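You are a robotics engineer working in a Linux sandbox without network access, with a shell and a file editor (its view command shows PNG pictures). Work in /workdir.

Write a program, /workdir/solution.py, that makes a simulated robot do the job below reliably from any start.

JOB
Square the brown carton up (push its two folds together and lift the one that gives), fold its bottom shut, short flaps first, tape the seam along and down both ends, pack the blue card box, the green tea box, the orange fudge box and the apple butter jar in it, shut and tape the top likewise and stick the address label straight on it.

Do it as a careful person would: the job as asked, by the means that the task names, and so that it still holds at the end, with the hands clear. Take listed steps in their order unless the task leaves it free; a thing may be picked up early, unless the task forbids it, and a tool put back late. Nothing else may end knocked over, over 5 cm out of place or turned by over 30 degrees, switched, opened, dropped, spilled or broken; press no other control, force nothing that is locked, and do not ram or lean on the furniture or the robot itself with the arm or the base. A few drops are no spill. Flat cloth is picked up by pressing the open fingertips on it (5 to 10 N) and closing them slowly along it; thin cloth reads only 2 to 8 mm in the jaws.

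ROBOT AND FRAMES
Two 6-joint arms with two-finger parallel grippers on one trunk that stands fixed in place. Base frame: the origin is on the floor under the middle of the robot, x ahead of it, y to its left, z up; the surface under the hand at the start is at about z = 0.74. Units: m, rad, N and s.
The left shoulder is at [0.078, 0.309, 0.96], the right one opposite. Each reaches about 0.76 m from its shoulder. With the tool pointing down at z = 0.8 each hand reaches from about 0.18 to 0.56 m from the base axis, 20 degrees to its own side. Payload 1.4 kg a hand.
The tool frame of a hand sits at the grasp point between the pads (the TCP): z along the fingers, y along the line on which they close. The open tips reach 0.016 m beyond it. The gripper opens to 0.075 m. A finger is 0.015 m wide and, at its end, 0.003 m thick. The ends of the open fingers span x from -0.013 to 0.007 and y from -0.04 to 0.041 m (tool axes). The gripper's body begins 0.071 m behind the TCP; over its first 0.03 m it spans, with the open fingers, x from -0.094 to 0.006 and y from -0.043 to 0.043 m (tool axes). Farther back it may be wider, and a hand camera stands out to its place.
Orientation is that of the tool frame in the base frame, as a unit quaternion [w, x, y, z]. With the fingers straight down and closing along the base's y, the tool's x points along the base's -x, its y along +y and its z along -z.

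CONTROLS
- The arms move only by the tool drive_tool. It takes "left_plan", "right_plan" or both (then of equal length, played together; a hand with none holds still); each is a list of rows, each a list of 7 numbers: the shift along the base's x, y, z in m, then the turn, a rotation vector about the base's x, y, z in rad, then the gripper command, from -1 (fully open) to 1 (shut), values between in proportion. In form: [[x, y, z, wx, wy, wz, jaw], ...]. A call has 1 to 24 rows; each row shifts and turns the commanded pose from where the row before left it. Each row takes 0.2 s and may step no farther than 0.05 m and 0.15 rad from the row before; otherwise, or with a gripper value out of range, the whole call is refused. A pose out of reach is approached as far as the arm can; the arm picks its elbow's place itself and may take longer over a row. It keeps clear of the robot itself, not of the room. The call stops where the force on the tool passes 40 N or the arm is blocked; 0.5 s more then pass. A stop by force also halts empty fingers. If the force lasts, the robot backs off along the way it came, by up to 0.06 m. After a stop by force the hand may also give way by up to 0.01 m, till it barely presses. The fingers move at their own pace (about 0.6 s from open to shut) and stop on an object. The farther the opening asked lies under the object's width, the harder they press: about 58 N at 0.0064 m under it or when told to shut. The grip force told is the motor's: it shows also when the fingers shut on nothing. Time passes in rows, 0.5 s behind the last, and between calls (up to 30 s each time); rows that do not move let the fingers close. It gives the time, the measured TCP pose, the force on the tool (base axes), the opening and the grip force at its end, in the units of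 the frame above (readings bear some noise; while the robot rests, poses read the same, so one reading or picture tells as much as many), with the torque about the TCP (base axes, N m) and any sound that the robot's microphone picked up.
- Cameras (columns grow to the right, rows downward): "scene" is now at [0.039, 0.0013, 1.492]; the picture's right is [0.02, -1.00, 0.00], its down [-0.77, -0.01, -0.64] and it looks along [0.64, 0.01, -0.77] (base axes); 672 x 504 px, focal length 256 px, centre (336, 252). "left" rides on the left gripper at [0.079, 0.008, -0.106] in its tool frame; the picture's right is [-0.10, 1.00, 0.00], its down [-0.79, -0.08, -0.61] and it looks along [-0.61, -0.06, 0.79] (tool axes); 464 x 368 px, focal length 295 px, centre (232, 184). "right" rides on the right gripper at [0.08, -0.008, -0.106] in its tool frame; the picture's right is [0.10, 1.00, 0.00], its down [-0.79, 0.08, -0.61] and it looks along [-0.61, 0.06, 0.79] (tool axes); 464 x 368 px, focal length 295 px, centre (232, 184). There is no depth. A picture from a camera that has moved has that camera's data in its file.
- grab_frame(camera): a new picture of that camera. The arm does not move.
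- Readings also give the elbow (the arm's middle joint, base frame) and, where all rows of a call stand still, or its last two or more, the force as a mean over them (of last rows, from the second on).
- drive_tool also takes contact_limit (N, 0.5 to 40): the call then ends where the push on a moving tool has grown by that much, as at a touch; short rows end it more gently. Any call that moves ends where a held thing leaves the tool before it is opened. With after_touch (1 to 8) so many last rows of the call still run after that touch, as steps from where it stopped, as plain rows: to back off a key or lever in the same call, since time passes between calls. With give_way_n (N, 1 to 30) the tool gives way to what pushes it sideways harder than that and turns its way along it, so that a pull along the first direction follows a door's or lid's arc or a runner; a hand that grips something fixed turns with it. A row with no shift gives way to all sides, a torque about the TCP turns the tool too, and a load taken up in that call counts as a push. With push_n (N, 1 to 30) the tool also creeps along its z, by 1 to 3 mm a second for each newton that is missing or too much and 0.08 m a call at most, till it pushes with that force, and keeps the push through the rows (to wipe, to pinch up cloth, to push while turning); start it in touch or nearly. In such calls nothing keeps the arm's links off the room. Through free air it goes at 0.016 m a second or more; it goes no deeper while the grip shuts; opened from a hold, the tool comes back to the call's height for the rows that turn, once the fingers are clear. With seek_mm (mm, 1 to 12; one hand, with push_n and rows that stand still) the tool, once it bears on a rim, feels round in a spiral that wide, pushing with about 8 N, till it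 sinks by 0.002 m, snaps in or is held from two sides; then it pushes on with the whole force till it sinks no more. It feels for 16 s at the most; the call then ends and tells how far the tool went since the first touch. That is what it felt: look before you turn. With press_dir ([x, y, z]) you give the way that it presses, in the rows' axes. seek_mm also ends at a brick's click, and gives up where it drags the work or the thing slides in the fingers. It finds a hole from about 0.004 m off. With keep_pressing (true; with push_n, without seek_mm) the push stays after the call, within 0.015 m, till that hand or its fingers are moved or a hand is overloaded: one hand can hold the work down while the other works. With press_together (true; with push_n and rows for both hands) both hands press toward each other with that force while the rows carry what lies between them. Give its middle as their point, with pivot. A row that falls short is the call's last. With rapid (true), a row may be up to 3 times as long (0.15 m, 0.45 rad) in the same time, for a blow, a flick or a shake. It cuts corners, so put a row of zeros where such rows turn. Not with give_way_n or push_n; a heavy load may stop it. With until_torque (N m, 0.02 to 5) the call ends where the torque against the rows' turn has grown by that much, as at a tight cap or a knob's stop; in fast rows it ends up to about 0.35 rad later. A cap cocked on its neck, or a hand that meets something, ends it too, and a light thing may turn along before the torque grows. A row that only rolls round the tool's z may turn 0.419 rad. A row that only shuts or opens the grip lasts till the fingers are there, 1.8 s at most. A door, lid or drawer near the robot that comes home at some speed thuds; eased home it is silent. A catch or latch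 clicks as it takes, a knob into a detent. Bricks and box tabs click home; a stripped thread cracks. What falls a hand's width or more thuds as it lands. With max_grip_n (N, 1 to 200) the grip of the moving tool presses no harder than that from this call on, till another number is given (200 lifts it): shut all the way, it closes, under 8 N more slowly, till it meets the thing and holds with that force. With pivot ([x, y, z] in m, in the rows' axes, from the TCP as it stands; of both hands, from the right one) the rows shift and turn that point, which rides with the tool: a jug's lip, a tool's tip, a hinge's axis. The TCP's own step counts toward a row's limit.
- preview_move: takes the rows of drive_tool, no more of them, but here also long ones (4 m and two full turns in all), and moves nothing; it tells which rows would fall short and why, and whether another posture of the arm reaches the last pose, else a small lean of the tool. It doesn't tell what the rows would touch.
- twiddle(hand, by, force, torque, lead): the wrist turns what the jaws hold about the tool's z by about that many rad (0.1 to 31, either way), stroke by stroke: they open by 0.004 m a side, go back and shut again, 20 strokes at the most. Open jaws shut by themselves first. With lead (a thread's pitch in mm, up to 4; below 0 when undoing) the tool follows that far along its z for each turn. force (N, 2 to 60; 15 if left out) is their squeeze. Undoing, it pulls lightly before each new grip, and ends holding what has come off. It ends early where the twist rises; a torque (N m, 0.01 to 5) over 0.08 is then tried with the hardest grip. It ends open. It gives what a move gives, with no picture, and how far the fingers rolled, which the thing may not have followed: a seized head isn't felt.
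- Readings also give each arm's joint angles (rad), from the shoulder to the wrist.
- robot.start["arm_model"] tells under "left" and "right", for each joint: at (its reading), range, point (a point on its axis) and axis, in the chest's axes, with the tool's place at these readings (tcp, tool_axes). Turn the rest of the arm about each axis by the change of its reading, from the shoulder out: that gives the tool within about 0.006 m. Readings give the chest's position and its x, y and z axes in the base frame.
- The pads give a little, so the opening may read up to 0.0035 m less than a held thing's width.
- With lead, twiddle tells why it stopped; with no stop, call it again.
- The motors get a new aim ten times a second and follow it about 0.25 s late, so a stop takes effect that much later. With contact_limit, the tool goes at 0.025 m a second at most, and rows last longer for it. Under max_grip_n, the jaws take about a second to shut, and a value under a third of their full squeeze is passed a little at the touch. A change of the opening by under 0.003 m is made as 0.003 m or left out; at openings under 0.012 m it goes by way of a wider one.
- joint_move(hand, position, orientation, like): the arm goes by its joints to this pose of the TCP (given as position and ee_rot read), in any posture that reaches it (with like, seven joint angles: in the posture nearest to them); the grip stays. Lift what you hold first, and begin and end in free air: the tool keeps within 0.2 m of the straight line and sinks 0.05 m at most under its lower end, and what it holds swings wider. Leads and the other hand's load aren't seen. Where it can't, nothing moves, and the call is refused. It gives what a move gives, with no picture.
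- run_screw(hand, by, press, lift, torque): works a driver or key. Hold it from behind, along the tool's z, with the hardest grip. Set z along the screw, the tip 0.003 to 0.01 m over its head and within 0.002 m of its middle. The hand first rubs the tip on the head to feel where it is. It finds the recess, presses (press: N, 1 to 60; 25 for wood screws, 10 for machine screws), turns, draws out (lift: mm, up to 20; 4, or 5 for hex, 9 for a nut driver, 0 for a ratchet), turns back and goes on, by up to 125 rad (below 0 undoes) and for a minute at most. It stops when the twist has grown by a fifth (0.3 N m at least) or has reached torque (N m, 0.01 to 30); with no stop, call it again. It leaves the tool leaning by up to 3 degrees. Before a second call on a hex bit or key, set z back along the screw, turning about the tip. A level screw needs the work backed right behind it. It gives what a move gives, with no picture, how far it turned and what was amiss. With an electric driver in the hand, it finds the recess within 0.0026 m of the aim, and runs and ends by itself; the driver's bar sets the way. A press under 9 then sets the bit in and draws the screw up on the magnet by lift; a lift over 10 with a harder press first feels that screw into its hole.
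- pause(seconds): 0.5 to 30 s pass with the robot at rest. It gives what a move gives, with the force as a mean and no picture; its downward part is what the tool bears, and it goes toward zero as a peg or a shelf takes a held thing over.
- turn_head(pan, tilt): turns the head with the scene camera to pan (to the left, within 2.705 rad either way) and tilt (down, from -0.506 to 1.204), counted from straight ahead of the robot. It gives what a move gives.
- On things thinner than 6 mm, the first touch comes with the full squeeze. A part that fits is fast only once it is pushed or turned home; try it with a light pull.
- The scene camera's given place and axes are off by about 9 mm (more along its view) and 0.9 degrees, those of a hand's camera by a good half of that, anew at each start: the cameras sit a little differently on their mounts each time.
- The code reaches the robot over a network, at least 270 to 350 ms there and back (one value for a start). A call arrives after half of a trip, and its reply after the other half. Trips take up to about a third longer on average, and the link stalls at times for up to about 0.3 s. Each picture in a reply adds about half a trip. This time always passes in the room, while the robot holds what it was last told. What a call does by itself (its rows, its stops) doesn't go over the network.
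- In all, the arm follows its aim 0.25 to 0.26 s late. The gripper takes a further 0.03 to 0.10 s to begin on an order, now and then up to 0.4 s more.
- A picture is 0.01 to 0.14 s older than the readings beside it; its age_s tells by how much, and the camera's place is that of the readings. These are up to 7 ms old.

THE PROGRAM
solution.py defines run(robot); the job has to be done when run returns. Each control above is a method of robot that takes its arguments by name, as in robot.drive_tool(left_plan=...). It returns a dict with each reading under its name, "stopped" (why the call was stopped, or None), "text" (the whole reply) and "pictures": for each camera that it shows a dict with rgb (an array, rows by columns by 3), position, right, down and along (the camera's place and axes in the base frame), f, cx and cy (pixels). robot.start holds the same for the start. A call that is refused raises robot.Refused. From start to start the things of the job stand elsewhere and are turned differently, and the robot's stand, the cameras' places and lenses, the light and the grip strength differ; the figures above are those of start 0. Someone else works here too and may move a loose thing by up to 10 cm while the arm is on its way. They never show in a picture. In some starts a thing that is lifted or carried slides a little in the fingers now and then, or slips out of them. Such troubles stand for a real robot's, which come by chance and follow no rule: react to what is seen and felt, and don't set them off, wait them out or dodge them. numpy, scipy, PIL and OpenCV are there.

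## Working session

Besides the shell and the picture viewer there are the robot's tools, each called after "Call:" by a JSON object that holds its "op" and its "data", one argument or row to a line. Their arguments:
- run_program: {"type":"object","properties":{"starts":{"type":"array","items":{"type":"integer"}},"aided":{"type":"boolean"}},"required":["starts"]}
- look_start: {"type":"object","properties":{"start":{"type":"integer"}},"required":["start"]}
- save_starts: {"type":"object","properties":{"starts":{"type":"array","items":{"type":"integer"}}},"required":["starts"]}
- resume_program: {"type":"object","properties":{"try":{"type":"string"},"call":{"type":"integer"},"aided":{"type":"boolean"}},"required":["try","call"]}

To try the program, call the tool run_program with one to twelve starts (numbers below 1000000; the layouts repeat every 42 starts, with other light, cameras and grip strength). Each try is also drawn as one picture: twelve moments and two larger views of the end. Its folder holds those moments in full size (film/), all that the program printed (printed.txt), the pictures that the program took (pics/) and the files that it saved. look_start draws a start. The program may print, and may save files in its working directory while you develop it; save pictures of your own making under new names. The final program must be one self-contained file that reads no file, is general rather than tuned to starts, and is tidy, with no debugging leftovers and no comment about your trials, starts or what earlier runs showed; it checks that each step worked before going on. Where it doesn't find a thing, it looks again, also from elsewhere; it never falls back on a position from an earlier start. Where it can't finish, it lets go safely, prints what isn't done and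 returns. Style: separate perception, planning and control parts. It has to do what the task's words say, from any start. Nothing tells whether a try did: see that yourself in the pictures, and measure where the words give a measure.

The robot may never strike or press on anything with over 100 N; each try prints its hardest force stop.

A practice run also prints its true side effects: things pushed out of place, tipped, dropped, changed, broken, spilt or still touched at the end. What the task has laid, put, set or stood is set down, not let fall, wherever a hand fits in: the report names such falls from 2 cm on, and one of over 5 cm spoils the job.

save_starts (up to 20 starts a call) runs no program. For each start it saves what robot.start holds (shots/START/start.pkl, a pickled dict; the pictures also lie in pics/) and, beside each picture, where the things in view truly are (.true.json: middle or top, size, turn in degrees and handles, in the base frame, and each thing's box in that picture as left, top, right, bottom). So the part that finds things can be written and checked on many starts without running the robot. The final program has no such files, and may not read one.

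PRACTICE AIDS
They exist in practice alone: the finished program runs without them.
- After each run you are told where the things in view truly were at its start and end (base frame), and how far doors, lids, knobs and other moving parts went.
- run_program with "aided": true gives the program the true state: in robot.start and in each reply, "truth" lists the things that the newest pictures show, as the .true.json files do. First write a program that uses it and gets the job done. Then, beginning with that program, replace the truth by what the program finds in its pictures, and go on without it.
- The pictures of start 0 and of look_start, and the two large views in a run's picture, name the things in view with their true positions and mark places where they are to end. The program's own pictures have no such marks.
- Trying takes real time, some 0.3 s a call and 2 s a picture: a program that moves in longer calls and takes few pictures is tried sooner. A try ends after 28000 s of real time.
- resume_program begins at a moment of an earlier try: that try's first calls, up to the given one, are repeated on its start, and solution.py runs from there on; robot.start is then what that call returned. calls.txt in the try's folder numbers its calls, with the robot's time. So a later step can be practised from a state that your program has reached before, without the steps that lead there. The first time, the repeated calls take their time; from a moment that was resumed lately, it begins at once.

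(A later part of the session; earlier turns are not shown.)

```bash
cd /workdir && grep -n "def plan_steadying" -A22 src/60_scripts.py; grep -n "sweep(" src/*.py
```

```text
233:def plan_steadying(carton, target, room):
234-    """The right hand pinches its short flap, slides the carton to its place and folds the flap part way.
235-
236-    That keeps the carton square; pushed on its flaps alone, it would fold flat again.
237-    """
238-    lean, along = choices((15, 5, 25, 35), (0, -0.02, 0.02, -0.035))
239-    frames = carton.toward(target, np.linspace(0, 1, 4)).child(carton.frame.local(carton.rim.origin))
240-
241-    def phase(rim, angle, gap, rise=0.0):
242-        flap = rim.child(V(0, -Carton.LONG / 2, -0.004), Rx(-angle))
243-        return Path(RIGHT, vectors(along, 0, Carton.FLAP - 0.011 + rise), tilted(lean), gap, spot=NIL).within(flap)
244-    boxes = replace(target, near=0, far=0).boxes()
245-    placed = room.touching(*boxes[:5], boxes[6])
246-    return (choose(((lean - 15) / 20) ** 2 + (along / 0.05) ** 2,
247-                   (room.touching(*carton.boxes()), phase(carton.rim, carton.right, 0.06, V(0.045, 0))),
248-                   (room, phase(frames, carton.right, 0)),
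249-                   (placed, phase(target.rim, V(12, 24, 36, 48, steadied(target).right), 0)),
250-                   (placed, phase(target.rim, V(33, 29), 0.03, V(0, 0.045))))
251-            + sweep(room, frames.place(carton.rim.local(carton.points())[:, None])))
252-
253-
254-HOLD_GAP = 0.056
255-LONG_ARC = np.r_[-6, np.arange(0, 91, 10)]
src/50_planning.py:210:def sweep(room, points):
src/60_scripts.py:65:    return by_either_hand(pushing) + sweep(room, target.points())
src/60_scripts.py:124:    return plan + sweep(room, shapes + flat.frame.along(NUDGE, 0, 0))
src/60_scripts.py:164:    return plan + sweep(room, stages.place(body[:, None]))
src/60_scripts.py:208:    return plan_ends(grips, room) + sweep(room, tipped.place(body[:, None]))
src/60_scripts.py:251:            + sweep(room, frames.place(carton.rim.local(carton.points())[:, None])))
src/60_scripts.py:371:            + sweep(room, frames.place(gun.frame.local(gun.points(0.03))[:, None])[:, 1:]))
src/60_scripts.py:449:    return with_held(plan, good) + sweep(room, target.points())
src/65_places.py:89:        plan = sweep(room, flat.points()) + plan_squaring(flat, room)
```

```bash
cd /workdir && python - <<'E'
from ed import *
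sub('60',"""    frames = carton.toward(target, np.linspace(0, 1, 4)).child(carton.frame.local(carton.rim.origin))

    def phase(rim, angle""","""    frames = carton.toward(target, np.linspace(0, 1, 4))

    def phase(rim, angle""")
sub('60',"(room, phase(frames, carton.right, 0)),","(room, phase(frames.child(carton.frame.local(carton.rim.origin)), carton.right, 0)),")
sub('60',"+ sweep(room, frames.place(carton.rim.local(carton.points())[:, None])))","+ sliding(room, carton, frames) + sweep(room, target.points()))")
E
python build.py e_shift.py ORACLE=False TRIES=12 "STOP='lay the tape gun ready'"; OMP_NUM_THREADS=1 timeout 200 python t_eq.py
```

```text
Gun(x=np.float64(0.6558148103314345), y=np.float64(-0.6303551651833087), yaw=np.float64(2.359365400340689)) Gun(x=np.float64(0.6558148103314345), y=np.float64(-0.6303551651833087), yaw=np.float64(2.359365400340689))
['445 -150 0 ly s2 [0 0 0 0]', '435 -110 38 up s90 [0 0 0 0]', '465 -130 38 up s90 [0 0 0 0]', '445 -150 0 ly s2 [0 0 0 0]', '435 -110 38 up s90 [0 0 0 0]', '465 -130 38 up s90 [0 0 0 0]']
1.6666666666666667
True
```

Call:
{"op": "run_program", "data": {
  "starts": [300,302,307,311,342,353,312,317],
  "aided": true
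}}

```text
start 300: the program ran to its end; ended at 1125 s after 541 calls; force stops 0; side effects: none; picture: runs/115_start300/film.png
truly, at the start (base frame, m): brown carton middle [0.42, -0.267, 0.742], turned -98.0 degrees; blue card box middle [0.307, -0.066, 0.75], turned 102.0 degrees; brown carton inside top [0.376, -0.261, 0.823], turned -98.0 degrees; green tea box middle [0.253, 0.177, 0.759], turned 96.0 degrees; orange fudge box middle [0.351, 0.217, 0.755], turned 136.0 degrees; apple butter jar middle [0.337, 0.037, 0.764], turned -178.0 degrees; address label middle [0.466, 0.014, 0.815], turned -90.0 degrees; brown carton left bottom flap middle [0.338, -0.226, 0.748], turned to 0.0 degrees (shut 90.0, open 0.0); brown carton front bottom flap middle [0.33, -0.255, 0.742], turned to 0.0 degrees (shut 90.0, open 0.0); brown carton back bottom flap middle [0.308, -0.414, 0.751], turned to 0.0 degrees (shut 90.0, open 0.0); brown carton left wall middle [0.424, -0.238, 0.748], turned to 2.0 degrees (shut 90.0, open 0.0); label feeder middle [0.492, 0.014, 0.777], turned -90.0 degrees; brown carton back wall middle [0.399, -0.426, 0.751], turned to 178.0 degrees (shut 90.0, open 0.0); brown carton left top flap middle [0.511, -0.249, 0.748], turned to 0.0 degrees (shut 90.0, open 0.0); brown carton front top flap middle [0.511, -0.28, 0.742], turned to 0.0 degrees (shut 90.0, open 0.0); brown carton back top flap middle [0.489, -0.438, 0.751], turned to 0.0 degrees (shut 90.0, open 0.0)
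truly, at the end (base frame, m): brown carton middle [0.369, -0.234, 0.871], turned -57.0 degrees; blue card box middle [0.466, 0.161, 0.75], turned 102.0 degrees; brown carton inside top [0.438, -0.19, 0.916], turned -57.0 degrees; green tea box middle [0.253, 0.177, 0.759], turned 96.0 degrees; orange fudge box middle [0.351, 0.217, 0.755], turned 136.0 degrees; apple butter jar middle [0.288, 0.059, 0.764], turned -178.0 degrees; address label middle [0.466, 0.014, 0.815], turned -90.0 degrees
truly, parts that move: brown carton left bottom flap turns from 90 (shut) to 0 (open) degrees: 0 at the start, 0 to 0.5 on the way, 0.4 at the end; brown carton front bottom flap turns from 90 (shut) to 0 (open) degrees: 0 at the start, -1.3 to 2.6 on the way, 0.1 at the end; brown carton back bottom flap turns from 90 (shut) to 0 (open) degrees: 0 at the start, -2 to 2 on the way, 1.5 at the end; brown carton left wall turns from 90 (shut) to 0 (open) degrees: 2 at the start, 2 to 135 on the way, 83.8 at the end; brown carton back wall turns from 90 (shut) to 0 (open) degrees: 178 at the start, 45 to 178 on the way, 96.2 at the end; brown carton left top flap turns from 90 (shut) to 0 (open) degrees: 0 at the start, 0 to 0 on the way, -0 at the end; brown carton front top flap turns from 90 (shut) to 0 (open) degrees: 0 at the start, 0 to 1.7 on the way, 1 at the end; brown carton back top flap turns from 90 (shut) to 0 (open) degrees: 0 at the start, 0 to 0.2 on the way, 0.2 at the end
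@204 Trying to square the carton: the carton is not square.
@292 Trying to square the carton: the fingertip does not find the lower flap.
@386 Trying to square the carton: the fingertip does not find the lower flap.
@514 Trying to square the carton: not seen.

start 302: the program ran to its end; ended at 793 s after 360 calls; force stops 0; side effects: none; picture: runs/115_start302/film.png
truly, at the start (base frame, m): blue card box middle [0.356, 0.027, 0.75], turned -87.0 degrees; brown carton inside top [0.335, -0.193, 0.823], turned -96.0 degrees; green tea box middle [0.272, 0.02, 0.759], turned 81.0 degrees; orange fudge box middle [0.424, 0.211, 0.755], turned 86.0 degrees; apple butter jar middle [0.453, 0.021, 0.764], turned -160.0 degrees; address label middle [0.564, 0.093, 0.815], turned -69.0 degrees; brown carton left bottom flap middle [0.295, -0.159, 0.748], turned to 0.0 degrees (shut 90.0, open 0.0); brown carton left wall middle [0.382, -0.168, 0.748], turned to 2.0 degrees (shut 90.0, open 0.0); brown carton front bottom flap middle [0.288, -0.188, 0.742], turned to 0.0 degrees (shut 90.0, open 0.0); brown carton back bottom flap middle [0.271, -0.347, 0.751], turned to 0.0 degrees (shut 90.0, open 0.0); brown carton back wall middle [0.361, -0.357, 0.751], turned to 178.0 degrees (shut 90.0, open 0.0); brown carton left top flap middle [0.469, -0.178, 0.748], turned to 0.0 degrees (shut 90.0, open 0.0); brown carton front top flap middle [0.47, -0.208, 0.742], turned to 0.0 degrees (shut 90.0, open 0.0); brown carton back top flap middle [0.452, -0.367, 0.751], turned to 0.0 degrees (shut 90.0, open 0.0); leaflet middle [0.696, -0.228, 0.873], turned -84.0 degrees
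truly, at the end (base frame, m): brown carton middle [0.387, -0.158, 0.871], turned -52.0 degrees; blue card box middle [0.355, 0.12, 0.75], turned -42.0 degrees; brown carton inside top [0.451, -0.107, 0.916], turned -52.0 degrees; green tea box middle [0.27, 0.22, 0.759], turned 82.0 degrees; orange fudge box middle [0.424, 0.211, 0.755], turned 86.0 degrees; apple butter jar middle [0.528, 0.219, 0.764], turned -156.0 degrees; address label middle [0.564, 0.093, 0.815], turned -69.0 degrees
truly, parts that move: brown carton left bottom flap turns from 90 (shut) to 0 (open) degrees: 0 at the start, 0 to 0.4 on the way, 0.4 at the end; brown carton left wall turns from 90 (shut) to 0 (open) degrees: 2 at the start, 2 to 135 on the way, 88.7 at the end; brown carton front bottom flap turns from 90 (shut) to 0 (open) degrees: 0 at the start, -0.2 to 2.8 on the way, -0 at the end; brown carton back bottom flap turns from 90 (shut) to 0 (open) degrees: 0 at the start, -2 to 3 on the way, 1.3 at the end; brown carton back wall turns from 90 (shut) to 0 (open) degrees: 178 at the start, 45 to 178 on the way, 91.3 at the end; brown carton left top flap turns from 90 (shut) to 0 (open) degrees: 0 at the start, 0 to 0.1 on the way, 0.1 at the end; brown carton front top flap turns from 90 (shut) to 0 (open) degrees: 0 at the start, 0 to 0.1 on the way, 0 at the end; brown carton back top flap turns from 90 (shut) to 0 (open) degrees: 0 at the start, 0 to 0.3 on the way, 0.3 at the end

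start 307: the program ran to its end; ended at 962 s after 427 calls; force stops 0; side effects: none; picture: runs/115_start307/film.png
truly, at the start (base frame, m): blue card box middle [0.378, -0.1, 0.75], turned -16.0 degrees; brown carton inside top [0.369, -0.288, 0.823], turned -96.0 degrees; green tea box middle [0.358, 0.045, 0.759], turned 34.0 degrees; orange fudge box middle [0.542, 0.024, 0.755], turned 145.0 degrees; apple butter jar middle [0.484, -0.092, 0.764], turned 29.0 degrees; address label middle [0.641, -0.066, 0.815], turned -90.0 degrees; brown carton back bottom flap middle [0.305, -0.442, 0.751], turned to 0.0 degrees (shut 90.0, open 0.0); brown carton front bottom flap middle [0.322, -0.283, 0.742], turned to 0.0 degrees (shut 90.0, open 0.0); brown carton left bottom flap middle [0.329, -0.254, 0.748], turned to 0.0 degrees (shut 90.0, open 0.0); brown carton back wall middle [0.395, -0.452, 0.751], turned to 178.0 degrees (shut 90.0, open 0.0); brown carton left wall middle [0.416, -0.263, 0.748], turned to 2.0 degrees (shut 90.0, open 0.0); brown carton back top flap middle [0.486, -0.462, 0.751], turned to 0.0 degrees (shut 90.0, open 0.0); brown carton front top flap middle [0.504, -0.303, 0.742], turned to 0.0 degrees (shut 90.0, open 0.0); brown carton left top flap middle [0.503, -0.273, 0.748], turned to 0.0 degrees (shut 90.0, open 0.0)
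truly, at the end (base frame, m): brown carton middle [0.369, -0.213, 0.871], turned -55.0 degrees; blue card box middle [0.584, 0.142, 0.75], turned -16.0 degrees; brown carton inside top [0.436, -0.166, 0.916], turned -55.0 degrees; green tea box middle [0.349, 0.14, 0.759], turned 34.0 degrees; orange fudge box middle [0.542, 0.024, 0.755], turned 145.0 degrees; apple butter jar middle [0.469, 0.104, 0.764], turned -16.0 degrees; address label middle [0.641, -0.066, 0.815], turned -90.0 degrees
truly, parts that move: brown carton back bottom flap turns from 90 (shut) to 0 (open) degrees: 0 at the start, -2.8 to 3.5 on the way, 1.1 at the end; brown carton front bottom flap turns from 90 (shut) to 0 (open) degrees: 0 at the start, -1.2 to 2.4 on the way, -0 at the end; brown carton left bottom flap turns from 90 (shut) to 0 (open) degrees: 0 at the start, 0 to 0.4 on the way, 0.4 at the end; brown carton back wall turns from 90 (shut) to 0 (open) degrees: 178 at the start, 45 to 178 on the way, 92.4 at the end; brown carton left wall turns from 90 (shut) to 0 (open) degrees: 2 at the start, 2 to 135 on the way, 87.6 at the end; brown carton back top flap turns from 90 (shut) to 0 (open) degrees: 0 at the start, -6.1 to 0 on the way, -1.1 at the end; brown carton front top flap turns from 90 (shut) to 0 (open) degrees: 0 at the start, 0 to 1.4 on the way, 1.4 at the end; brown carton left top flap turns from 90 (shut) to 0 (open) degrees: 0 at the start, 0 to 10.4 on the way, 1.3 at the end
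@218 Trying to square the carton: the carton is not square.

start 311: the program ran to its end; ended at 620 s after 264 calls; force stops 0; side effects: none; picture: runs/115_start311/film.png
truly, at the start (base frame, m): brown carton middle [0.307, -0.047, 0.742], turned -78.0 degrees; blue card box middle [0.371, 0.151, 0.75], turned -139.0 degrees; brown carton inside top [0.264, -0.057, 0.823], turned -78.0 degrees; green tea box middle [0.259, 0.285, 0.759], turned 43.0 degrees; orange fudge box middle [0.418, 0.27, 0.755], turned 51.0 degrees; apple butter jar middle [0.521, 0.251, 0.764], turned 12.0 degrees; address label middle [0.485, 0.134, 0.815], turned -100.0 degrees; brown carton left wall middle [0.301, -0.018, 0.748], turned to 2.0 degrees (shut 90.0, open 0.0); brown carton left bottom flap middle [0.216, -0.036, 0.748], turned to 0.0 degrees (shut 90.0, open 0.0); brown carton front bottom flap middle [0.218, -0.066, 0.742], turned to 0.0 degrees (shut 90.0, open 0.0); brown carton left top flap middle [0.387, 0.0, 0.748], turned to 0.0 degrees (shut 90.0, open 0.0); brown carton front top flap middle [0.397, -0.029, 0.742], turned to 0.0 degrees (shut 90.0, open 0.0); brown carton back wall middle [0.34, -0.204, 0.751], turned to 178.0 degrees (shut 90.0, open 0.0); brown carton back bottom flap middle [0.251, -0.223, 0.751], turned to 0.0 degrees (shut 90.0, open 0.0); brown carton back top flap middle [0.43, -0.185, 0.751], turned to 0.0 degrees (shut 90.0, open 0.0); label feeder middle [0.51, 0.129, 0.777], turned -100.0 degrees
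truly, at the end (base frame, m): brown carton middle [0.355, -0.178, 0.871], turned -55.0 degrees; blue card box middle [0.371, 0.151, 0.75], turned -139.0 degrees; brown carton inside top [0.422, -0.132, 0.916], turned -55.0 degrees; green tea box middle [0.259, 0.285, 0.759], turned 43.0 degrees; orange fudge box middle [0.418, 0.27, 0.755], turned 51.0 degrees; apple butter jar middle [0.521, 0.251, 0.764], turned 12.0 degrees; address label middle [0.485, 0.134, 0.815], turned -100.0 degrees
truly, parts that move: brown carton left wall turns from 90 (shut) to 0 (open) degrees: 2 at the start, 2 to 135 on the way, 88.8 at the end; brown carton left bottom flap turns from 90 (shut) to 0 (open) degrees: 0 at the start, 0 to 0 on the way, 0 at the end; brown carton front bottom flap turns from 90 (shut) to 0 (open) degrees: 0 at the start, -0.1 to 3.4 on the way, 0 at the end; brown carton left top flap turns from 90 (shut) to 0 (open) degrees: 0 at the start, 0 to 0 on the way, -0 at the end; brown carton front top flap turns from 90 (shut) to 0 (open) degrees: 0 at the start, 0 to 0.2 on the way, 0.2 at the end; brown carton back wall turns from 90 (shut) to 0 (open) degrees: 178 at the start, 45 to 178 on the way, 91.2 at the end; brown carton back bottom flap turns from 90 (shut) to 0 (open) degrees: 0 at the start, -2 to 3.7 on the way, 1.1 at the end; brown carton back top flap turns from 90 (shut) to 0 (open) degrees: 0 at the start, 0 to 0 on the way, 0 at the end

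start 342: the program ran to its end; ended at 1029 s after 460 calls; force stops 0; side effects: none; picture: runs/115_start342/film.png
truly, at the start (base frame, m): brown carton middle [0.42, -0.267, 0.742], turned -98.0 degrees; blue card box middle [0.307, -0.066, 0.75], turned 102.0 degrees; brown carton inside top [0.376, -0.261, 0.823], turned -98.0 degrees; green tea box middle [0.253, 0.177, 0.759], turned 96.0 degrees; orange fudge box middle [0.351, 0.217, 0.755], turned 136.0 degrees; apple butter jar middle [0.337, 0.037, 0.764], turned -178.0 degrees; address label middle [0.466, 0.014, 0.815], turned -90.0 degrees; brown carton front bottom flap middle [0.33, -0.255, 0.742], turned to 0.0 degrees (shut 90.0, open 0.0); brown carton left bottom flap middle [0.338, -0.226, 0.748], turned to 0.0 degrees (shut 90.0, open 0.0); brown carton back bottom flap middle [0.308, -0.414, 0.751], turned to 0.0 degrees (shut 90.0, open 0.0); brown carton left wall middle [0.424, -0.238, 0.748], turned to 2.0 degrees (shut 90.0, open 0.0); brown carton back wall middle [0.399, -0.426, 0.751], turned to 178.0 degrees (shut 90.0, open 0.0); brown carton front top flap middle [0.511, -0.28, 0.742], turned to 0.0 degrees (shut 90.0, open 0.0); brown carton left top flap middle [0.511, -0.249, 0.748], turned to 0.0 degrees (shut 90.0, open 0.0); brown carton back top flap middle [0.489, -0.438, 0.751], turned to 0.0 degrees (shut 90.0, open 0.0); label feeder middle [0.492, 0.014, 0.777], turned -90.0 degrees
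truly, at the end (base frame, m): brown carton middle [0.361, -0.244, 0.871], turned -57.0 degrees; blue card box middle [0.466, 0.16, 0.75], turned 103.0 degrees; brown carton inside top [0.43, -0.199, 0.916], turned -57.0 degrees; green tea box middle [0.253, 0.177, 0.759], turned 96.0 degrees; orange fudge box middle [0.351, 0.217, 0.755], turned 136.0 degrees; apple butter jar middle [0.31, 0.06, 0.764], turned -178.0 degrees; address label middle [0.466, 0.014, 0.815], turned -90.0 degrees; brown carton front bottom flap middle [0.361, -0.244, 0.963], turned to -0.0 degrees (shut 90.0, open 0.0)
truly, parts that move: brown carton front bottom flap turns from 90 (shut) to 0 (open) degrees: 0 at the start, -0.3 to 2.4 on the way, -0 at the end; brown carton left bottom flap turns from 90 (shut) to 0 (open) degrees: 0 at the start, 0 to 0.4 on the way, 0.3 at the end; brown carton back bottom flap turns from 90 (shut) to 0 (open) degrees: 0 at the start, -3.3 to 1.9 on the way, 1.4 at the end; brown carton left wall turns from 90 (shut) to 0 (open) degrees: 2 at the start, 2 to 135 on the way, 88.3 at the end; brown carton back wall turns from 90 (shut) to 0 (open) degrees: 178 at the start, 45 to 178 on the way, 91.7 at the end; brown carton front top flap turns from 90 (shut) to 0 (open) degrees: 0 at the start, 0 to 0.9 on the way, 0.3 at the end; brown carton left top flap turns from 90 (shut) to 0 (open) degrees: 0 at the start, -0.1 to 0 on the way, -0.1 at the end; brown carton back top flap turns from 90 (shut) to 0 (open) degrees: 0 at the start, 0 to 0 on the way, 0 at the end
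@229 Trying to square the carton: the right hand met something.

start 353: the program ran to its end; ended at 527 s after 216 calls; force stops 0; side effects: none; picture: runs/115_start353/film.png
truly, at the start (base frame, m): brown carton middle [0.307, -0.047, 0.742], turned -78.0 degrees; blue card box middle [0.371, 0.151, 0.75], turned -139.0 degrees; brown carton inside top [0.264, -0.057, 0.823], turned -78.0 degrees; green tea box middle [0.259, 0.285, 0.759], turned 43.0 degrees; orange fudge box middle [0.418, 0.27, 0.755], turned 51.0 degrees; apple butter jar middle [0.521, 0.251, 0.764], turned 12.0 degrees; address label middle [0.485, 0.134, 0.815], turned -100.0 degrees; brown carton left bottom flap middle [0.216, -0.036, 0.748], turned to 0.0 degrees (shut 90.0, open 0.0); brown carton left wall middle [0.301, -0.018, 0.748], turned to 2.0 degrees (shut 90.0, open 0.0); brown carton front bottom flap middle [0.218, -0.066, 0.742], turned to 0.0 degrees (shut 90.0, open 0.0); brown carton left top flap middle [0.387, 0.0, 0.748], turned to 0.0 degrees (shut 90.0, open 0.0); brown carton front top flap middle [0.397, -0.029, 0.742], turned to 0.0 degrees (shut 90.0, open 0.0); label feeder middle [0.51, 0.129, 0.777], turned -100.0 degrees; brown carton back bottom flap middle [0.251, -0.223, 0.751], turned to 0.0 degrees (shut 90.0, open 0.0); brown carton back wall middle [0.34, -0.204, 0.751], turned to 178.0 degrees (shut 90.0, open 0.0); brown carton back top flap middle [0.43, -0.185, 0.751], turned to 0.0 degrees (shut 90.0, open 0.0)
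truly, at the end (base frame, m): brown carton middle [0.347, -0.156, 0.871], turned -56.0 degrees; blue card box middle [0.371, 0.151, 0.75], turned -139.0 degrees; brown carton inside top [0.415, -0.11, 0.916], turned -56.0 degrees; green tea box middle [0.259, 0.285, 0.759], turned 43.0 degrees; orange fudge box middle [0.418, 0.27, 0.755], turned 51.0 degrees; apple butter jar middle [0.521, 0.251, 0.764], turned 12.0 degrees; address label middle [0.485, 0.134, 0.815], turned -100.0 degrees
truly, parts that move: brown carton left bottom flap turns from 90 (shut) to 0 (open) degrees: 0 at the start, 0 to 0.5 on the way, 0.5 at the end; brown carton left wall turns from 90 (shut) to 0 (open) degrees: 2 at the start, 2 to 135 on the way, 82.4 at the end; brown carton front bottom flap turns from 90 (shut) to 0 (open) degrees: 0 at the start, -0.1 to 3.2 on the way, 0.1 at the end; brown carton left top flap turns from 90 (shut) to 0 (open) degrees: 0 at the start, 0 to 0 on the way, 0 at the end; brown carton front top flap turns from 90 (shut) to 0 (open) degrees: 0 at the start, 0 to 0.4 on the way, 0.4 at the end; brown carton back bottom flap turns from 90 (shut) to 0 (open) degrees: 0 at the start, -2 to 1.9 on the way, 1.4 at the end; brown carton back wall turns from 90 (shut) to 0 (open) degrees: 178 at the start, 45 to 178 on the way, 97.6 at the end; brown carton back top flap turns from 90 (shut) to 0 (open) degrees: 0 at the start, 0 to 0 on the way, 0 at the end

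start 312: the program ran to its end; ended at 1242 s after 577 calls; force stops 0; side effects: none; picture: runs/115_start312/film.png
truly, at the start (base frame, m): blue card box middle [0.403, -0.101, 0.75], turned -143.0 degrees; brown carton inside top [0.479, -0.297, 0.823], turned -85.0 degrees; green tea box middle [0.541, 0.015, 0.759], turned -171.0 degrees; orange fudge box middle [0.422, 0.094, 0.755], turned 84.0 degrees; apple butter jar middle [0.614, -0.107, 0.764], turned 155.0 degrees; address label middle [0.708, 0.046, 0.815], turned -76.0 degrees; brown carton left bottom flap middle [0.433, -0.27, 0.748], turned to 0.0 degrees (shut 90.0, open 0.0); brown carton front bottom flap middle [0.432, -0.301, 0.742], turned to 0.0 degrees (shut 90.0, open 0.0); brown carton left wall middle [0.52, -0.263, 0.748], turned to 2.0 degrees (shut 90.0, open 0.0); brown carton back bottom flap middle [0.446, -0.46, 0.751], turned to 0.0 degrees (shut 90.0, open 0.0); brown carton back wall middle [0.537, -0.452, 0.751], turned to 178.0 degrees (shut 90.0, open 0.0); brown carton left top flap middle [0.607, -0.255, 0.748], turned to 0.0 degrees (shut 90.0, open 0.0); brown carton front top flap middle [0.614, -0.285, 0.742], turned to 0.0 degrees (shut 90.0, open 0.0); brown carton back top flap middle [0.628, -0.444, 0.751], turned to 0.0 degrees (shut 90.0, open 0.0)
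truly, at the end (base frame, m): brown carton middle [0.39, -0.158, 0.871], turned -51.0 degrees; blue card box middle [0.362, 0.177, 0.75], turned -97.0 degrees; brown carton inside top [0.453, -0.106, 0.916], turned -51.0 degrees; green tea box middle [0.565, 0.083, 0.759], turned -171.0 degrees; orange fudge box middle [0.451, 0.118, 0.755], turned 85.0 degrees; apple butter jar middle [0.566, 0.183, 0.764], turned 156.0 degrees; address label middle [0.708, 0.046, 0.815], turned -76.0 degrees; red tape gun middle [0.374, -0.681, 0.769], turned 21.0 degrees
truly, parts that move: brown carton left bottom flap turns from 90 (shut) to 0 (open) degrees: 0 at the start, 0 to 0.4 on the way, 0.3 at the end; brown carton front bottom flap turns from 90 (shut) to 0 (open) degrees: 0 at the start, -0.1 to 1.7 on the way, -0 at the end; brown carton left wall turns from 90 (shut) to 0 (open) degrees: 2 at the start, 2 to 135 on the way, 88.8 at the end; brown carton back bottom flap turns from 90 (shut) to 0 (open) degrees: 0 at the start, -2 to 3.3 on the way, 1.3 at the end; brown carton back wall turns from 90 (shut) to 0 (open) degrees: 178 at the start, 45 to 178 on the way, 91.2 at the end; brown carton left top flap turns from 90 (shut) to 0 (open) degrees: 0 at the start, 0 to 0 on the way, 0 at the end; brown carton front top flap turns from 90 (shut) to 0 (open) degrees: 0 at the start, 0 to 0 on the way, 0 at the end; brown carton back top flap turns from 90 (shut) to 0 (open) degrees: 0 at the start, 0 to 0 on the way, 0 at the end
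@275 Trying to square the carton: the carton is not square.
@365 Trying to square the carton: the fingertip does not find the lower flap.

start 317: the program ran to its end; ended at 576 s after 236 calls; force stops 0; side effects: none; picture: runs/115_start317/film.png
truly, at the start (base frame, m): blue card box middle [0.364, -0.064, 0.75], turned -167.0 degrees; brown carton inside top [0.321, -0.268, 0.823], turned -91.0 degrees; green tea box middle [0.389, 0.038, 0.759], turned 4.0 degrees; orange fudge box middle [0.564, -0.061, 0.755], turned 156.0 degrees; apple butter jar middle [0.358, 0.206, 0.764], turned 31.0 degrees; address label middle [0.523, 0.061, 0.815], turned -58.0 degrees; brown carton back wall middle [0.364, -0.429, 0.751], turned to 178.0 degrees (shut 90.0, open 0.0); brown carton back bottom flap middle [0.272, -0.428, 0.751], turned to 0.0 degrees (shut 90.0, open 0.0); brown carton left wall middle [0.366, -0.239, 0.748], turned to 2.0 degrees (shut 90.0, open 0.0); brown carton front bottom flap middle [0.274, -0.268, 0.742], turned to 0.0 degrees (shut 90.0, open 0.0); brown carton left bottom flap middle [0.278, -0.238, 0.748], turned to 0.0 degrees (shut 90.0, open 0.0); brown carton back top flap middle [0.455, -0.43, 0.751], turned to 0.0 degrees (shut 90.0, open 0.0); brown carton front top flap middle [0.457, -0.27, 0.742], turned to 0.0 degrees (shut 90.0, open 0.0); brown carton left top flap middle [0.453, -0.24, 0.748], turned to 0.0 degrees (shut 90.0, open 0.0); red tape gun middle [0.504, -0.659, 0.769], turned 15.0 degrees; label feeder middle [0.545, 0.075, 0.777], turned -58.0 degrees
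truly, at the end (base frame, m): brown carton middle [0.381, -0.152, 0.871], turned -52.0 degrees; blue card box middle [0.467, 0.198, 0.75], turned -122.0 degrees; brown carton inside top [0.445, -0.102, 0.916], turned -52.0 degrees; green tea box middle [0.308, 0.08, 0.759], turned 49.0 degrees; orange fudge box middle [0.646, 0.165, 0.755], turned 118.0 degrees; apple butter jar middle [0.358, 0.206, 0.764], turned 31.0 degrees; address label middle [0.523, 0.061, 0.815], turned -58.0 degrees
truly, parts that move: brown carton back wall turns from 90 (shut) to 0 (open) degrees: 178 at the start, 45 to 178 on the way, 98.8 at the end; brown carton back bottom flap turns from 90 (shut) to 0 (open) degrees: 0 at the start, -2 to 2.2 on the way, 1.5 at the end; brown carton left wall turns from 90 (shut) to 0 (open) degrees: 2 at the start, 2 to 135 on the way, 81.2 at the end; brown carton front bottom flap turns from 90 (shut) to 0 (open) degrees: 0 at the start, -0.2 to 3.3 on the way, 0 at the end; brown carton left bottom flap turns from 90 (shut) to 0 (open) degrees: 0 at the start, 0 to 0.2 on the way, 0.2 at the end; brown carton back top flap turns from 90 (shut) to 0 (open) degrees: 0 at the start, 0 to 0.1 on the way, 0.1 at the end; brown carton front top flap turns from 90 (shut) to 0 (open) degrees: 0 at the start, 0 to 1.3 on the way, 1.2 at the end; brown carton left top flap turns from 90 (shut) to 0 (open) degrees: 0 at the start, 0 to 0.4 on the way, 0.4 at the end
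```

```bash
cd /workdir; for d in runs/115_*; do echo "${d#runs/} "; awk '/^# square/{f=1} f&&/^ C/{printf "|%s %s %s %s%s",$2,$3,$4,$5,$6} f&&/^Trying/{printf "|T"} f&&/^ (forced|again)/{printf "|%s",$0} f&&/^#/{printf "|#%s",$2}' $d/log.txt; echo; done
```

```text
115_start300 
|#square|421 -266 -8 lys2|441 -265 -12 lys-2|T|441 -265 -12 lys2|426 -267 -7 lys2|T|454 -272 -17 lys2|433 -271 -9 lys2|T|456 -276 -17 lys2|433 -271 -9 lys2|444 -272 -11 lys95| forced 475 -261 -20 ly s95 [0 0 0 0]|475 -244 -17 lys95|422 -258 -4 lys95|T|425 -249 -7 lys87|#stand|425 -249 -7 lys87|443 -198 33 ups83
115_start302 
|#square|379 -197 -6 lys2|456 -175 -6 lys2|476 -173 -11 lys91| forced 480 -155 -19 ly s91 [0 0 0 0]|482 -156 -18 lys91|460 -168 -7 lys91| again|460 -168 -7 lys91|478 -169 -5 lys93|#stand|478 -169 -5 lys93|453 -110 38 ups88
115_start307 
|#square|413 -292 -6 lys2|452 -277 -1 lys2|473 -272 -7 lys-1|T|473 -272 -7 lys2|464 -274 -2 lys2|486 -278 -9 lys94| forced 508 -268 -17 ly s94 [0 0 0 0]|508 -252 -16 lys94|458 -258 -1 lys94| again|458 -256 -1 lys90|477 -263 -5 lys94|#stand|477 -263 -5 lys94|438 -170 35 ups87
115_start311 
|#square|308 -47 12 lys2|438 -149 -6 lys2|451 -150 -10 lys91| forced 452 -130 -18 ly s91 [0 0 0 0]|455 -127 -18 lys91|441 -138 -6 lys91| again|441 -138 -6 lys87|446 -139 -6 lys92|#stand|446 -139 -6 lys92|424 -134 35 ups88
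115_start312 
|#square|524 -293 5 lys2|490 -179 -1 lys2|533 -159 -17 lys-3|T|533 -159 -17 lys2|496 -171 -0 lys2|T|535 -176 -11 lys2|495 -175 -0 lys2|515 -173 -5 lys92| forced 553 -158 -13 ly s92 [0 0 0 0]|554 -156 -13 lys92|491 -154 0 lys92| again|491 -154 -0 lys86|504 -154 -0 lys93|#stand|504 -154 0 lys93|454 -108 39 ups89
115_start317 
|#square|366 -267 -1 lys2|441 -201 -7 lys2|455 -201 -10 lys93| forced 493 -189 -18 ly s93 [0 0 0 0]|499 -173 -17 lys93|#stand|499 -173 -17 lys93|453 -114 38 ups80
115_start342 
|#square|421 -266 -8 lys2|T|458 -227 -13 lys12|431 -274 -10 lys12|448 -274 -15 lys93| forced 472 -264 -23 ly s93 [0 0 0 0]|473 -254 -23 lys93|424 -262 -9 lys93| again|424 -260 -9 lys90|440 -262 -13 lys95|#stand|440 -262 -13 lys95|432 -203 33 ups87
115_start353 
|#square|308 -47 12 lys2|436 -148 -5 lys2|451 -151 -9 lys91| forced 458 -134 -17 ly s91 [0 0 0 0]|460 -125 -16 lys91|#stand|460 -125 -16 lys91|436 -118 -12 lys91|420 -119 34 ups83
```

```bash
cd /workdir && cat > t_sq2.py <<'E'
import dv,pickle,sys
import core as c
from core import *
c.ROBOT=None
run,st,lo,hi=sys.argv[1],*map(int,sys.argv[2:5])
for _,L in dv.logs(run,st): pass
L=[e for e in L if 'state' in e]; F=None; last={}
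for n,name,r,note in pickle.load(open(f'runs/{run}_start{st}/calls.pkl','rb')):
    if not note.startswith('square'): continue
    if name=='grab_frame':
        e=[e for e in L if e['n']==n][0]; S=loads(e['state']); F=S['scene'].carton.frame
        for a,x in zip(ARMS,S['errors']): a.errors=x
        if lo<=n<=hi: print(n,'pic',brief(S['scene'].carton))
        continue
    if F is None or not lo<=n<=hi: continue
    if name!='drive_tool': print(n,name); continue
    o=[]
    for a in ARMS:
        P=Frame(*a.chain(dv.joints(r,a))[:2]); t=F.local(P.place(TIP))*1e3
        if a is LEFT or length(t-last.get(a,0))>1: o.append(a.name[0]+' %d,%d,%.1f'%tuple(t)+' F%d,%d,%d'%tuple(F.axes.T@r[a.name+'_force']))
        last[a]=t
    print(n,*o)
E
OMP_NUM_THREADS=1 python t_sq2.py 115 307 150 200; echo; OMP_NUM_THREADS=1 python t_sq2.py 115 312 200 250
```

```text
150 l -122,17,8.1 F0,2,0 r -110,-308,60.4 F0,1,0
151 l -137,20,27.4 F0,-1,0
152 l -141,24,49.5 F2,-3,-1
153 l -145,23,47.4 F0,1,0
154 l -146,24,16.4 F0,1,1
155 l -145,25,6.0 F0,0,1
156 l -149,28,-1.1 F-1,0,14
157 l -142,25,6.5 F0,-3,0
158 l -136,25,6.0 F-1,3,1
159 l -132,23,8.8 F0,-1,0
160 l -128,26,5.0 F0,3,0
161 l -124,24,7.8 F0,2,1
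162 l -120,23,8.8 F1,-3,0
163 l -116,24,8.2 F0,-1,1
164 l -113,24,7.0 F-1,5,1
165 l -117,24,1.6 F0,-2,12
166 l -117,25,0.9 F0,0,12 r -96,-306,53.4 F3,-5,0
167 l -117,25,0.9 F0,0,13 r -97,-296,26.6 F0,-2,0
168 l -117,25,1.0 F0,0,12 r -97,-287,0.2 F3,-3,-1
169 l -118,25,1.0 F0,0,12 r -98,-283,-1.4 F1,-3,0
170 l -117,24,1.4 F0,0,11 r -100,-255,-0.9 F3,-9,-1
171 l -120,20,2.7 F-1,8,14 r -99,-251,-1.5 F0,-7,0
172 l -120,21,2.7 F0,3,11 r -99,-252,0.0 F3,-8,-1
173 l -120,21,2.8 F0,1,11 r -99,-251,8.4 F0,-5,0
174 l -118,22,2.5 F-1,3,11 r -99,-251,20.7 F4,-8,-3
175 l -118,22,2.6 F0,-2,10 r -99,-249,32.1 F0,-4,-1
176 l -119,23,1.4 F-2,5,12 r -98,-247,39.3 F1,-5,-1
177 l -118,23,1.7 F-1,3,11 r -99,-244,47.8 F5,-8,-3
178 l -118,23,1.8 F0,0,11 r -98,-241,58.4 F1,-5,-2
179 l -117,24,1.2 F0,-2,10 r -97,-238,68.6 F3,-6,-2
180 l -117,24,1.2 F0,0,11 r -96,-233,78.0 F0,-2,-2
181 l -117,24,1.2 F-1,0,11 r -98,-224,89.1 F3,-5,-1
182 l -117,24,1.4 F0,-3,10 r -97,-213,97.9 F0,0,-1
183 l -117,25,1.0 F0,-4,11 r -96,-209,105.9 F1,-2,0
184 l -117,25,0.8 F-1,-4,11 r -97,-204,111.7 F2,-1,0
185 l -117,25,0.8 F0,-2,11 r -95,-198,118.5 F3,-4,0
186 l -117,25,0.4 F0,-1,11 r -97,-186,124.2 F0,0,-1
187 l -117,25,0.4 F0,-1,11 r -97,-179,130.6 F2,-1,0
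188 l -117,25,1.5 F-1,0,11 r -98,-166,136.0 F0,0,0
189 l -117,25,1.2 F-1,0,10 r -97,-156,141.4 F2,-2,0
190 l -117,25,0.4 F-1,-2,11 r -98,-144,144.2 F2,-2,1
191 l -117,25,1.1 F0,0,11 r -97,-133,147.3 F1,-2,0
192 l -117,25,1.1 F0,-2,11 r -97,-123,148.9 F4,-4,0
193 l -117,25,1.1 F0,0,11 r -97,-112,151.3 F2,-1,0
194 l -117,25,1.0 F-1,0,11 r -97,-101,151.3 F4,-2,0
195 l -117,25,1.3 F0,-4,10 r -97,-89,151.0 F1,-1,0
196 l -117,24,1.7 F0,-3,11 r -96,-78,149.7 F1,-1,1
197 l -117,25,0.3 F0,-3,11 r -93,-67,148.7 F0,-1,0
198 l -117,25,0.7 F0,-1,12 r -88,-59,148.0 F-3,1,0
199 l -117,25,0.7 F-1,-1,12 r -82,-53,145.0 F5,-1,0
200 l -117,25,0.7 F-1,0,11 r -78,-46,142.8 F-2,0,-1

200 l -120,5,9.4 F-3,5,1 r -108,-307,61.1 F0,0,0
201 l -116,4,10.6 F0,1,0
202 l -114,4,9.5 F-2,5,1
203 l -119,5,2.7 F-1,-1,11
204 l -117,4,7.5 F-2,5,2
205 l -132,3,30.0 F2,-3,-1
206 l -147,3,55.7 F4,-7,-2
207 l -145,4,36.9 F0,0,0
208 l -146,3,6.4 F0,0,0
209 l -151,3,0.5 F-1,-1,13
210 l -131,8,10.9 F1,-4,-1
211 l -128,4,13.3 F-1,1,0
212 l -125,5,10.4 F-1,3,1
213 l -122,4,10.5 F-1,1,1
214 l -117,4,11.4 F0,2,1
215 l -114,4,11.7 F-1,2,0
216 l -111,4,10.0 F-2,4,1
217 l -107,5,10.5 F-1,3,1
218 l -113,6,2.5 F0,-3,10
219 l -113,6,2.3 F0,-1,12 r -91,-305,53.4 F-4,1,1
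220 l -113,6,2.3 F0,-1,11 r -90,-296,26.4 F0,0,0
221 l -113,6,2.3 F0,-1,11 r -92,-287,0.5 F0,0,0
222 l -113,6,1.7 F0,-2,11 r -92,-281,-1.4 F0,-1,0
223 l -113,7,1.7 F0,-1,11 r -96,-255,-1.2 F5,-8,-1
224 l -117,3,2.5 F2,0,7 r -94,-232,2.5 F1,0,-1
225 l -116,5,2.3 F0,0,8 r -97,-235,1.7 F5,-3,-2
226 l -115,7,0.4 F0,-3,9 r -95,-247,-1.2 F6,-3,-2
227 l -115,8,0.5 F0,-2,9 r -93,-254,-1.2 F-1,0,0
228 l -115,8,1.1 F0,-2,9 r -94,-255,1.3 F0,1,0
229 l -115,9,0.1 F-2,1,10 r -90,-258,12.1 F-3,3,1
230 l -115,9,0.1 F-2,0,9 r -91,-256,20.1 F0,0,-3
231 l -115,8,0.1 F-2,-2,10 r -91,-254,31.6 F0,0,-1
232 l -114,8,1.0 F-1,-2,10 r -91,-251,40.2 F0,-1,0
233 l -114,8,1.6 F0,-3,8 r -91,-249,47.8 F1,0,0
234 l -114,8,1.3 F-1,-1,10 r -91,-244,58.7 F0,0,-1
235 l -114,8,0.3 F-2,0,9 r -92,-241,67.0 F2,-1,0
236 l -113,8,1.0 F-1,-2,10 r -90,-235,77.8 F4,-1,-2
237 l -113,8,0.6 F-3,0,9 r -91,-228,86.4 F0,-1,-1
238 l -113,8,0.6 F-2,-1,9 r -90,-221,95.6 F0,0,-1
239 l -114,8,1.4 F-2,-2,10 r -90,-214,103.9 F0,0,-1
240 l -113,8,1.7 F0,-4,7 r -89,-205,111.3 F4,-1,0
241 l -113,8,1.6 F-3,0,9 r -91,-196,120.1 F1,0,0
242 l -114,8,1.0 F-2,-1,10 r -90,-186,125.2 F3,-1,0
243 l -113,8,1.4 F-2,-1,10 r -91,-177,130.7 F1,0,-1
244 l -113,8,1.3 F-3,1,10 r -92,-166,134.8 F3,0,0
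245 l -113,8,1.8 F-3,0,9 r -91,-154,140.7 F0,0,0
246 l -113,8,1.7 F-2,0,8 r -91,-145,143.7 F3,-1,0
247 l -113,8,1.7 F-2,-1,9 r -92,-132,146.6 F0,0,-2
248 l -113,8,1.7 F-1,0,9 r -92,-122,148.1 F-1,0,-1
249 l -113,8,1.6 F-1,-1,11 r -91,-111,151.2 F4,0,0
250 l -113,8,1.6 F-1,-2,9 r -91,-100,152.3 F0,0,-1
```

```bash
cd /workdir && cat > t_sq3.py <<'E'
import dv,pickle,sys,glob
import core as c
from core import *
c.ROBOT=None
rows=[]
for run in sys.argv[1:]:
  for d in sorted(glob.glob(f'runs/{run}_start*')):
    L={e['n']:e for e in pickle.load(open(d+'/log.pkl','rb')) if 'state' in e and e['note'].startswith(('square','stand it b'))}
    seq=[]; F=None
    for n,name,r,note in pickle.load(open(d+'/calls.pkl','rb')):
        if not note.startswith('square'): continue
        if name=='grab_frame':
            e=L[n]; T={t['name']:t for t in e.get('truth') or []}
            t,_=true_carton(T,Carton(.45,-.2,0))
            A=np.array(seq) if seq else np.zeros((0,12))
            down=np.flatnonzero((A[:,5]>8)&(A[:,2]<9)&(A[:,0]<-100)&(A[:,8]>40)&(A[:,7]<-150)) if len(A) else []
            if len(down)>1 and t and t0 and C.shear<5:
                pins=' '.join('%.1f(h%.0f)'%(A[j,2]-A[i,2],A[j-4:j,2].mean()-A[i,2]) for i,j in zip(down[::2],down[1::2]))
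                k=down[-1]+5
                tail='r %d,%d,%.0f l dz%.1f'%(A[k,6]-A[k,0],A[k,7],A[k,8],np.median(A[k:k+25,2])-A[down[-2],2]) if len(A)>k+25 and A[k,8]<5 else ''
                rows.append((t.shear>80,'%s %s pin y%d z%d,%d | d %d,%d,%d s%d | %s | %s'%(d[5:].replace('start',''),brief(C)[:11],A[down[0],1],*A[down[1],9:11],(t.x-t0.x)*1e3,(t.y-t0.y)*1e3,t.yaw-t0.yaw,t.shear,pins,tail)))
            seq=[]; t0=t
            S=loads(e['state']); C=S['scene'].carton; F=C.frame
            for a,x in zip(ARMS,S['errors']): a.errors=x
        elif name=='drive_tool' and F:
            P={a:Frame(*a.chain(dv.joints(r,a))[:2]) for a in ARMS}
            seq.append([*F.local(P[LEFT].place(TIP))*1e3,*F.axes.T@r['left_force'],*F.local(P[RIGHT].place(TIP))*1e3,*F.axes.T@P[LEFT].axes[:,2]*100])
for r in sorted(rows): print(r[1])
E
OMP_NUM_THREADS=1 timeout 280 python t_sq3.py 109 110 113 115
```

```text
Traceback (most recent call last):
  File "/workdir/t_sq3.py", line 8, in <module>
    L={e['n']:e for e in pickle.load(open(d+'/log.pkl','rb')) if 'state' in e and e['note'].startswith(('square','stand it b'))}
                                     ~~~~^^^^^^^^^^^^^^^^^^^
FileNotFoundError: [Errno 2] No such file or directory: 'runs/109_start100/log.pkl'
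```

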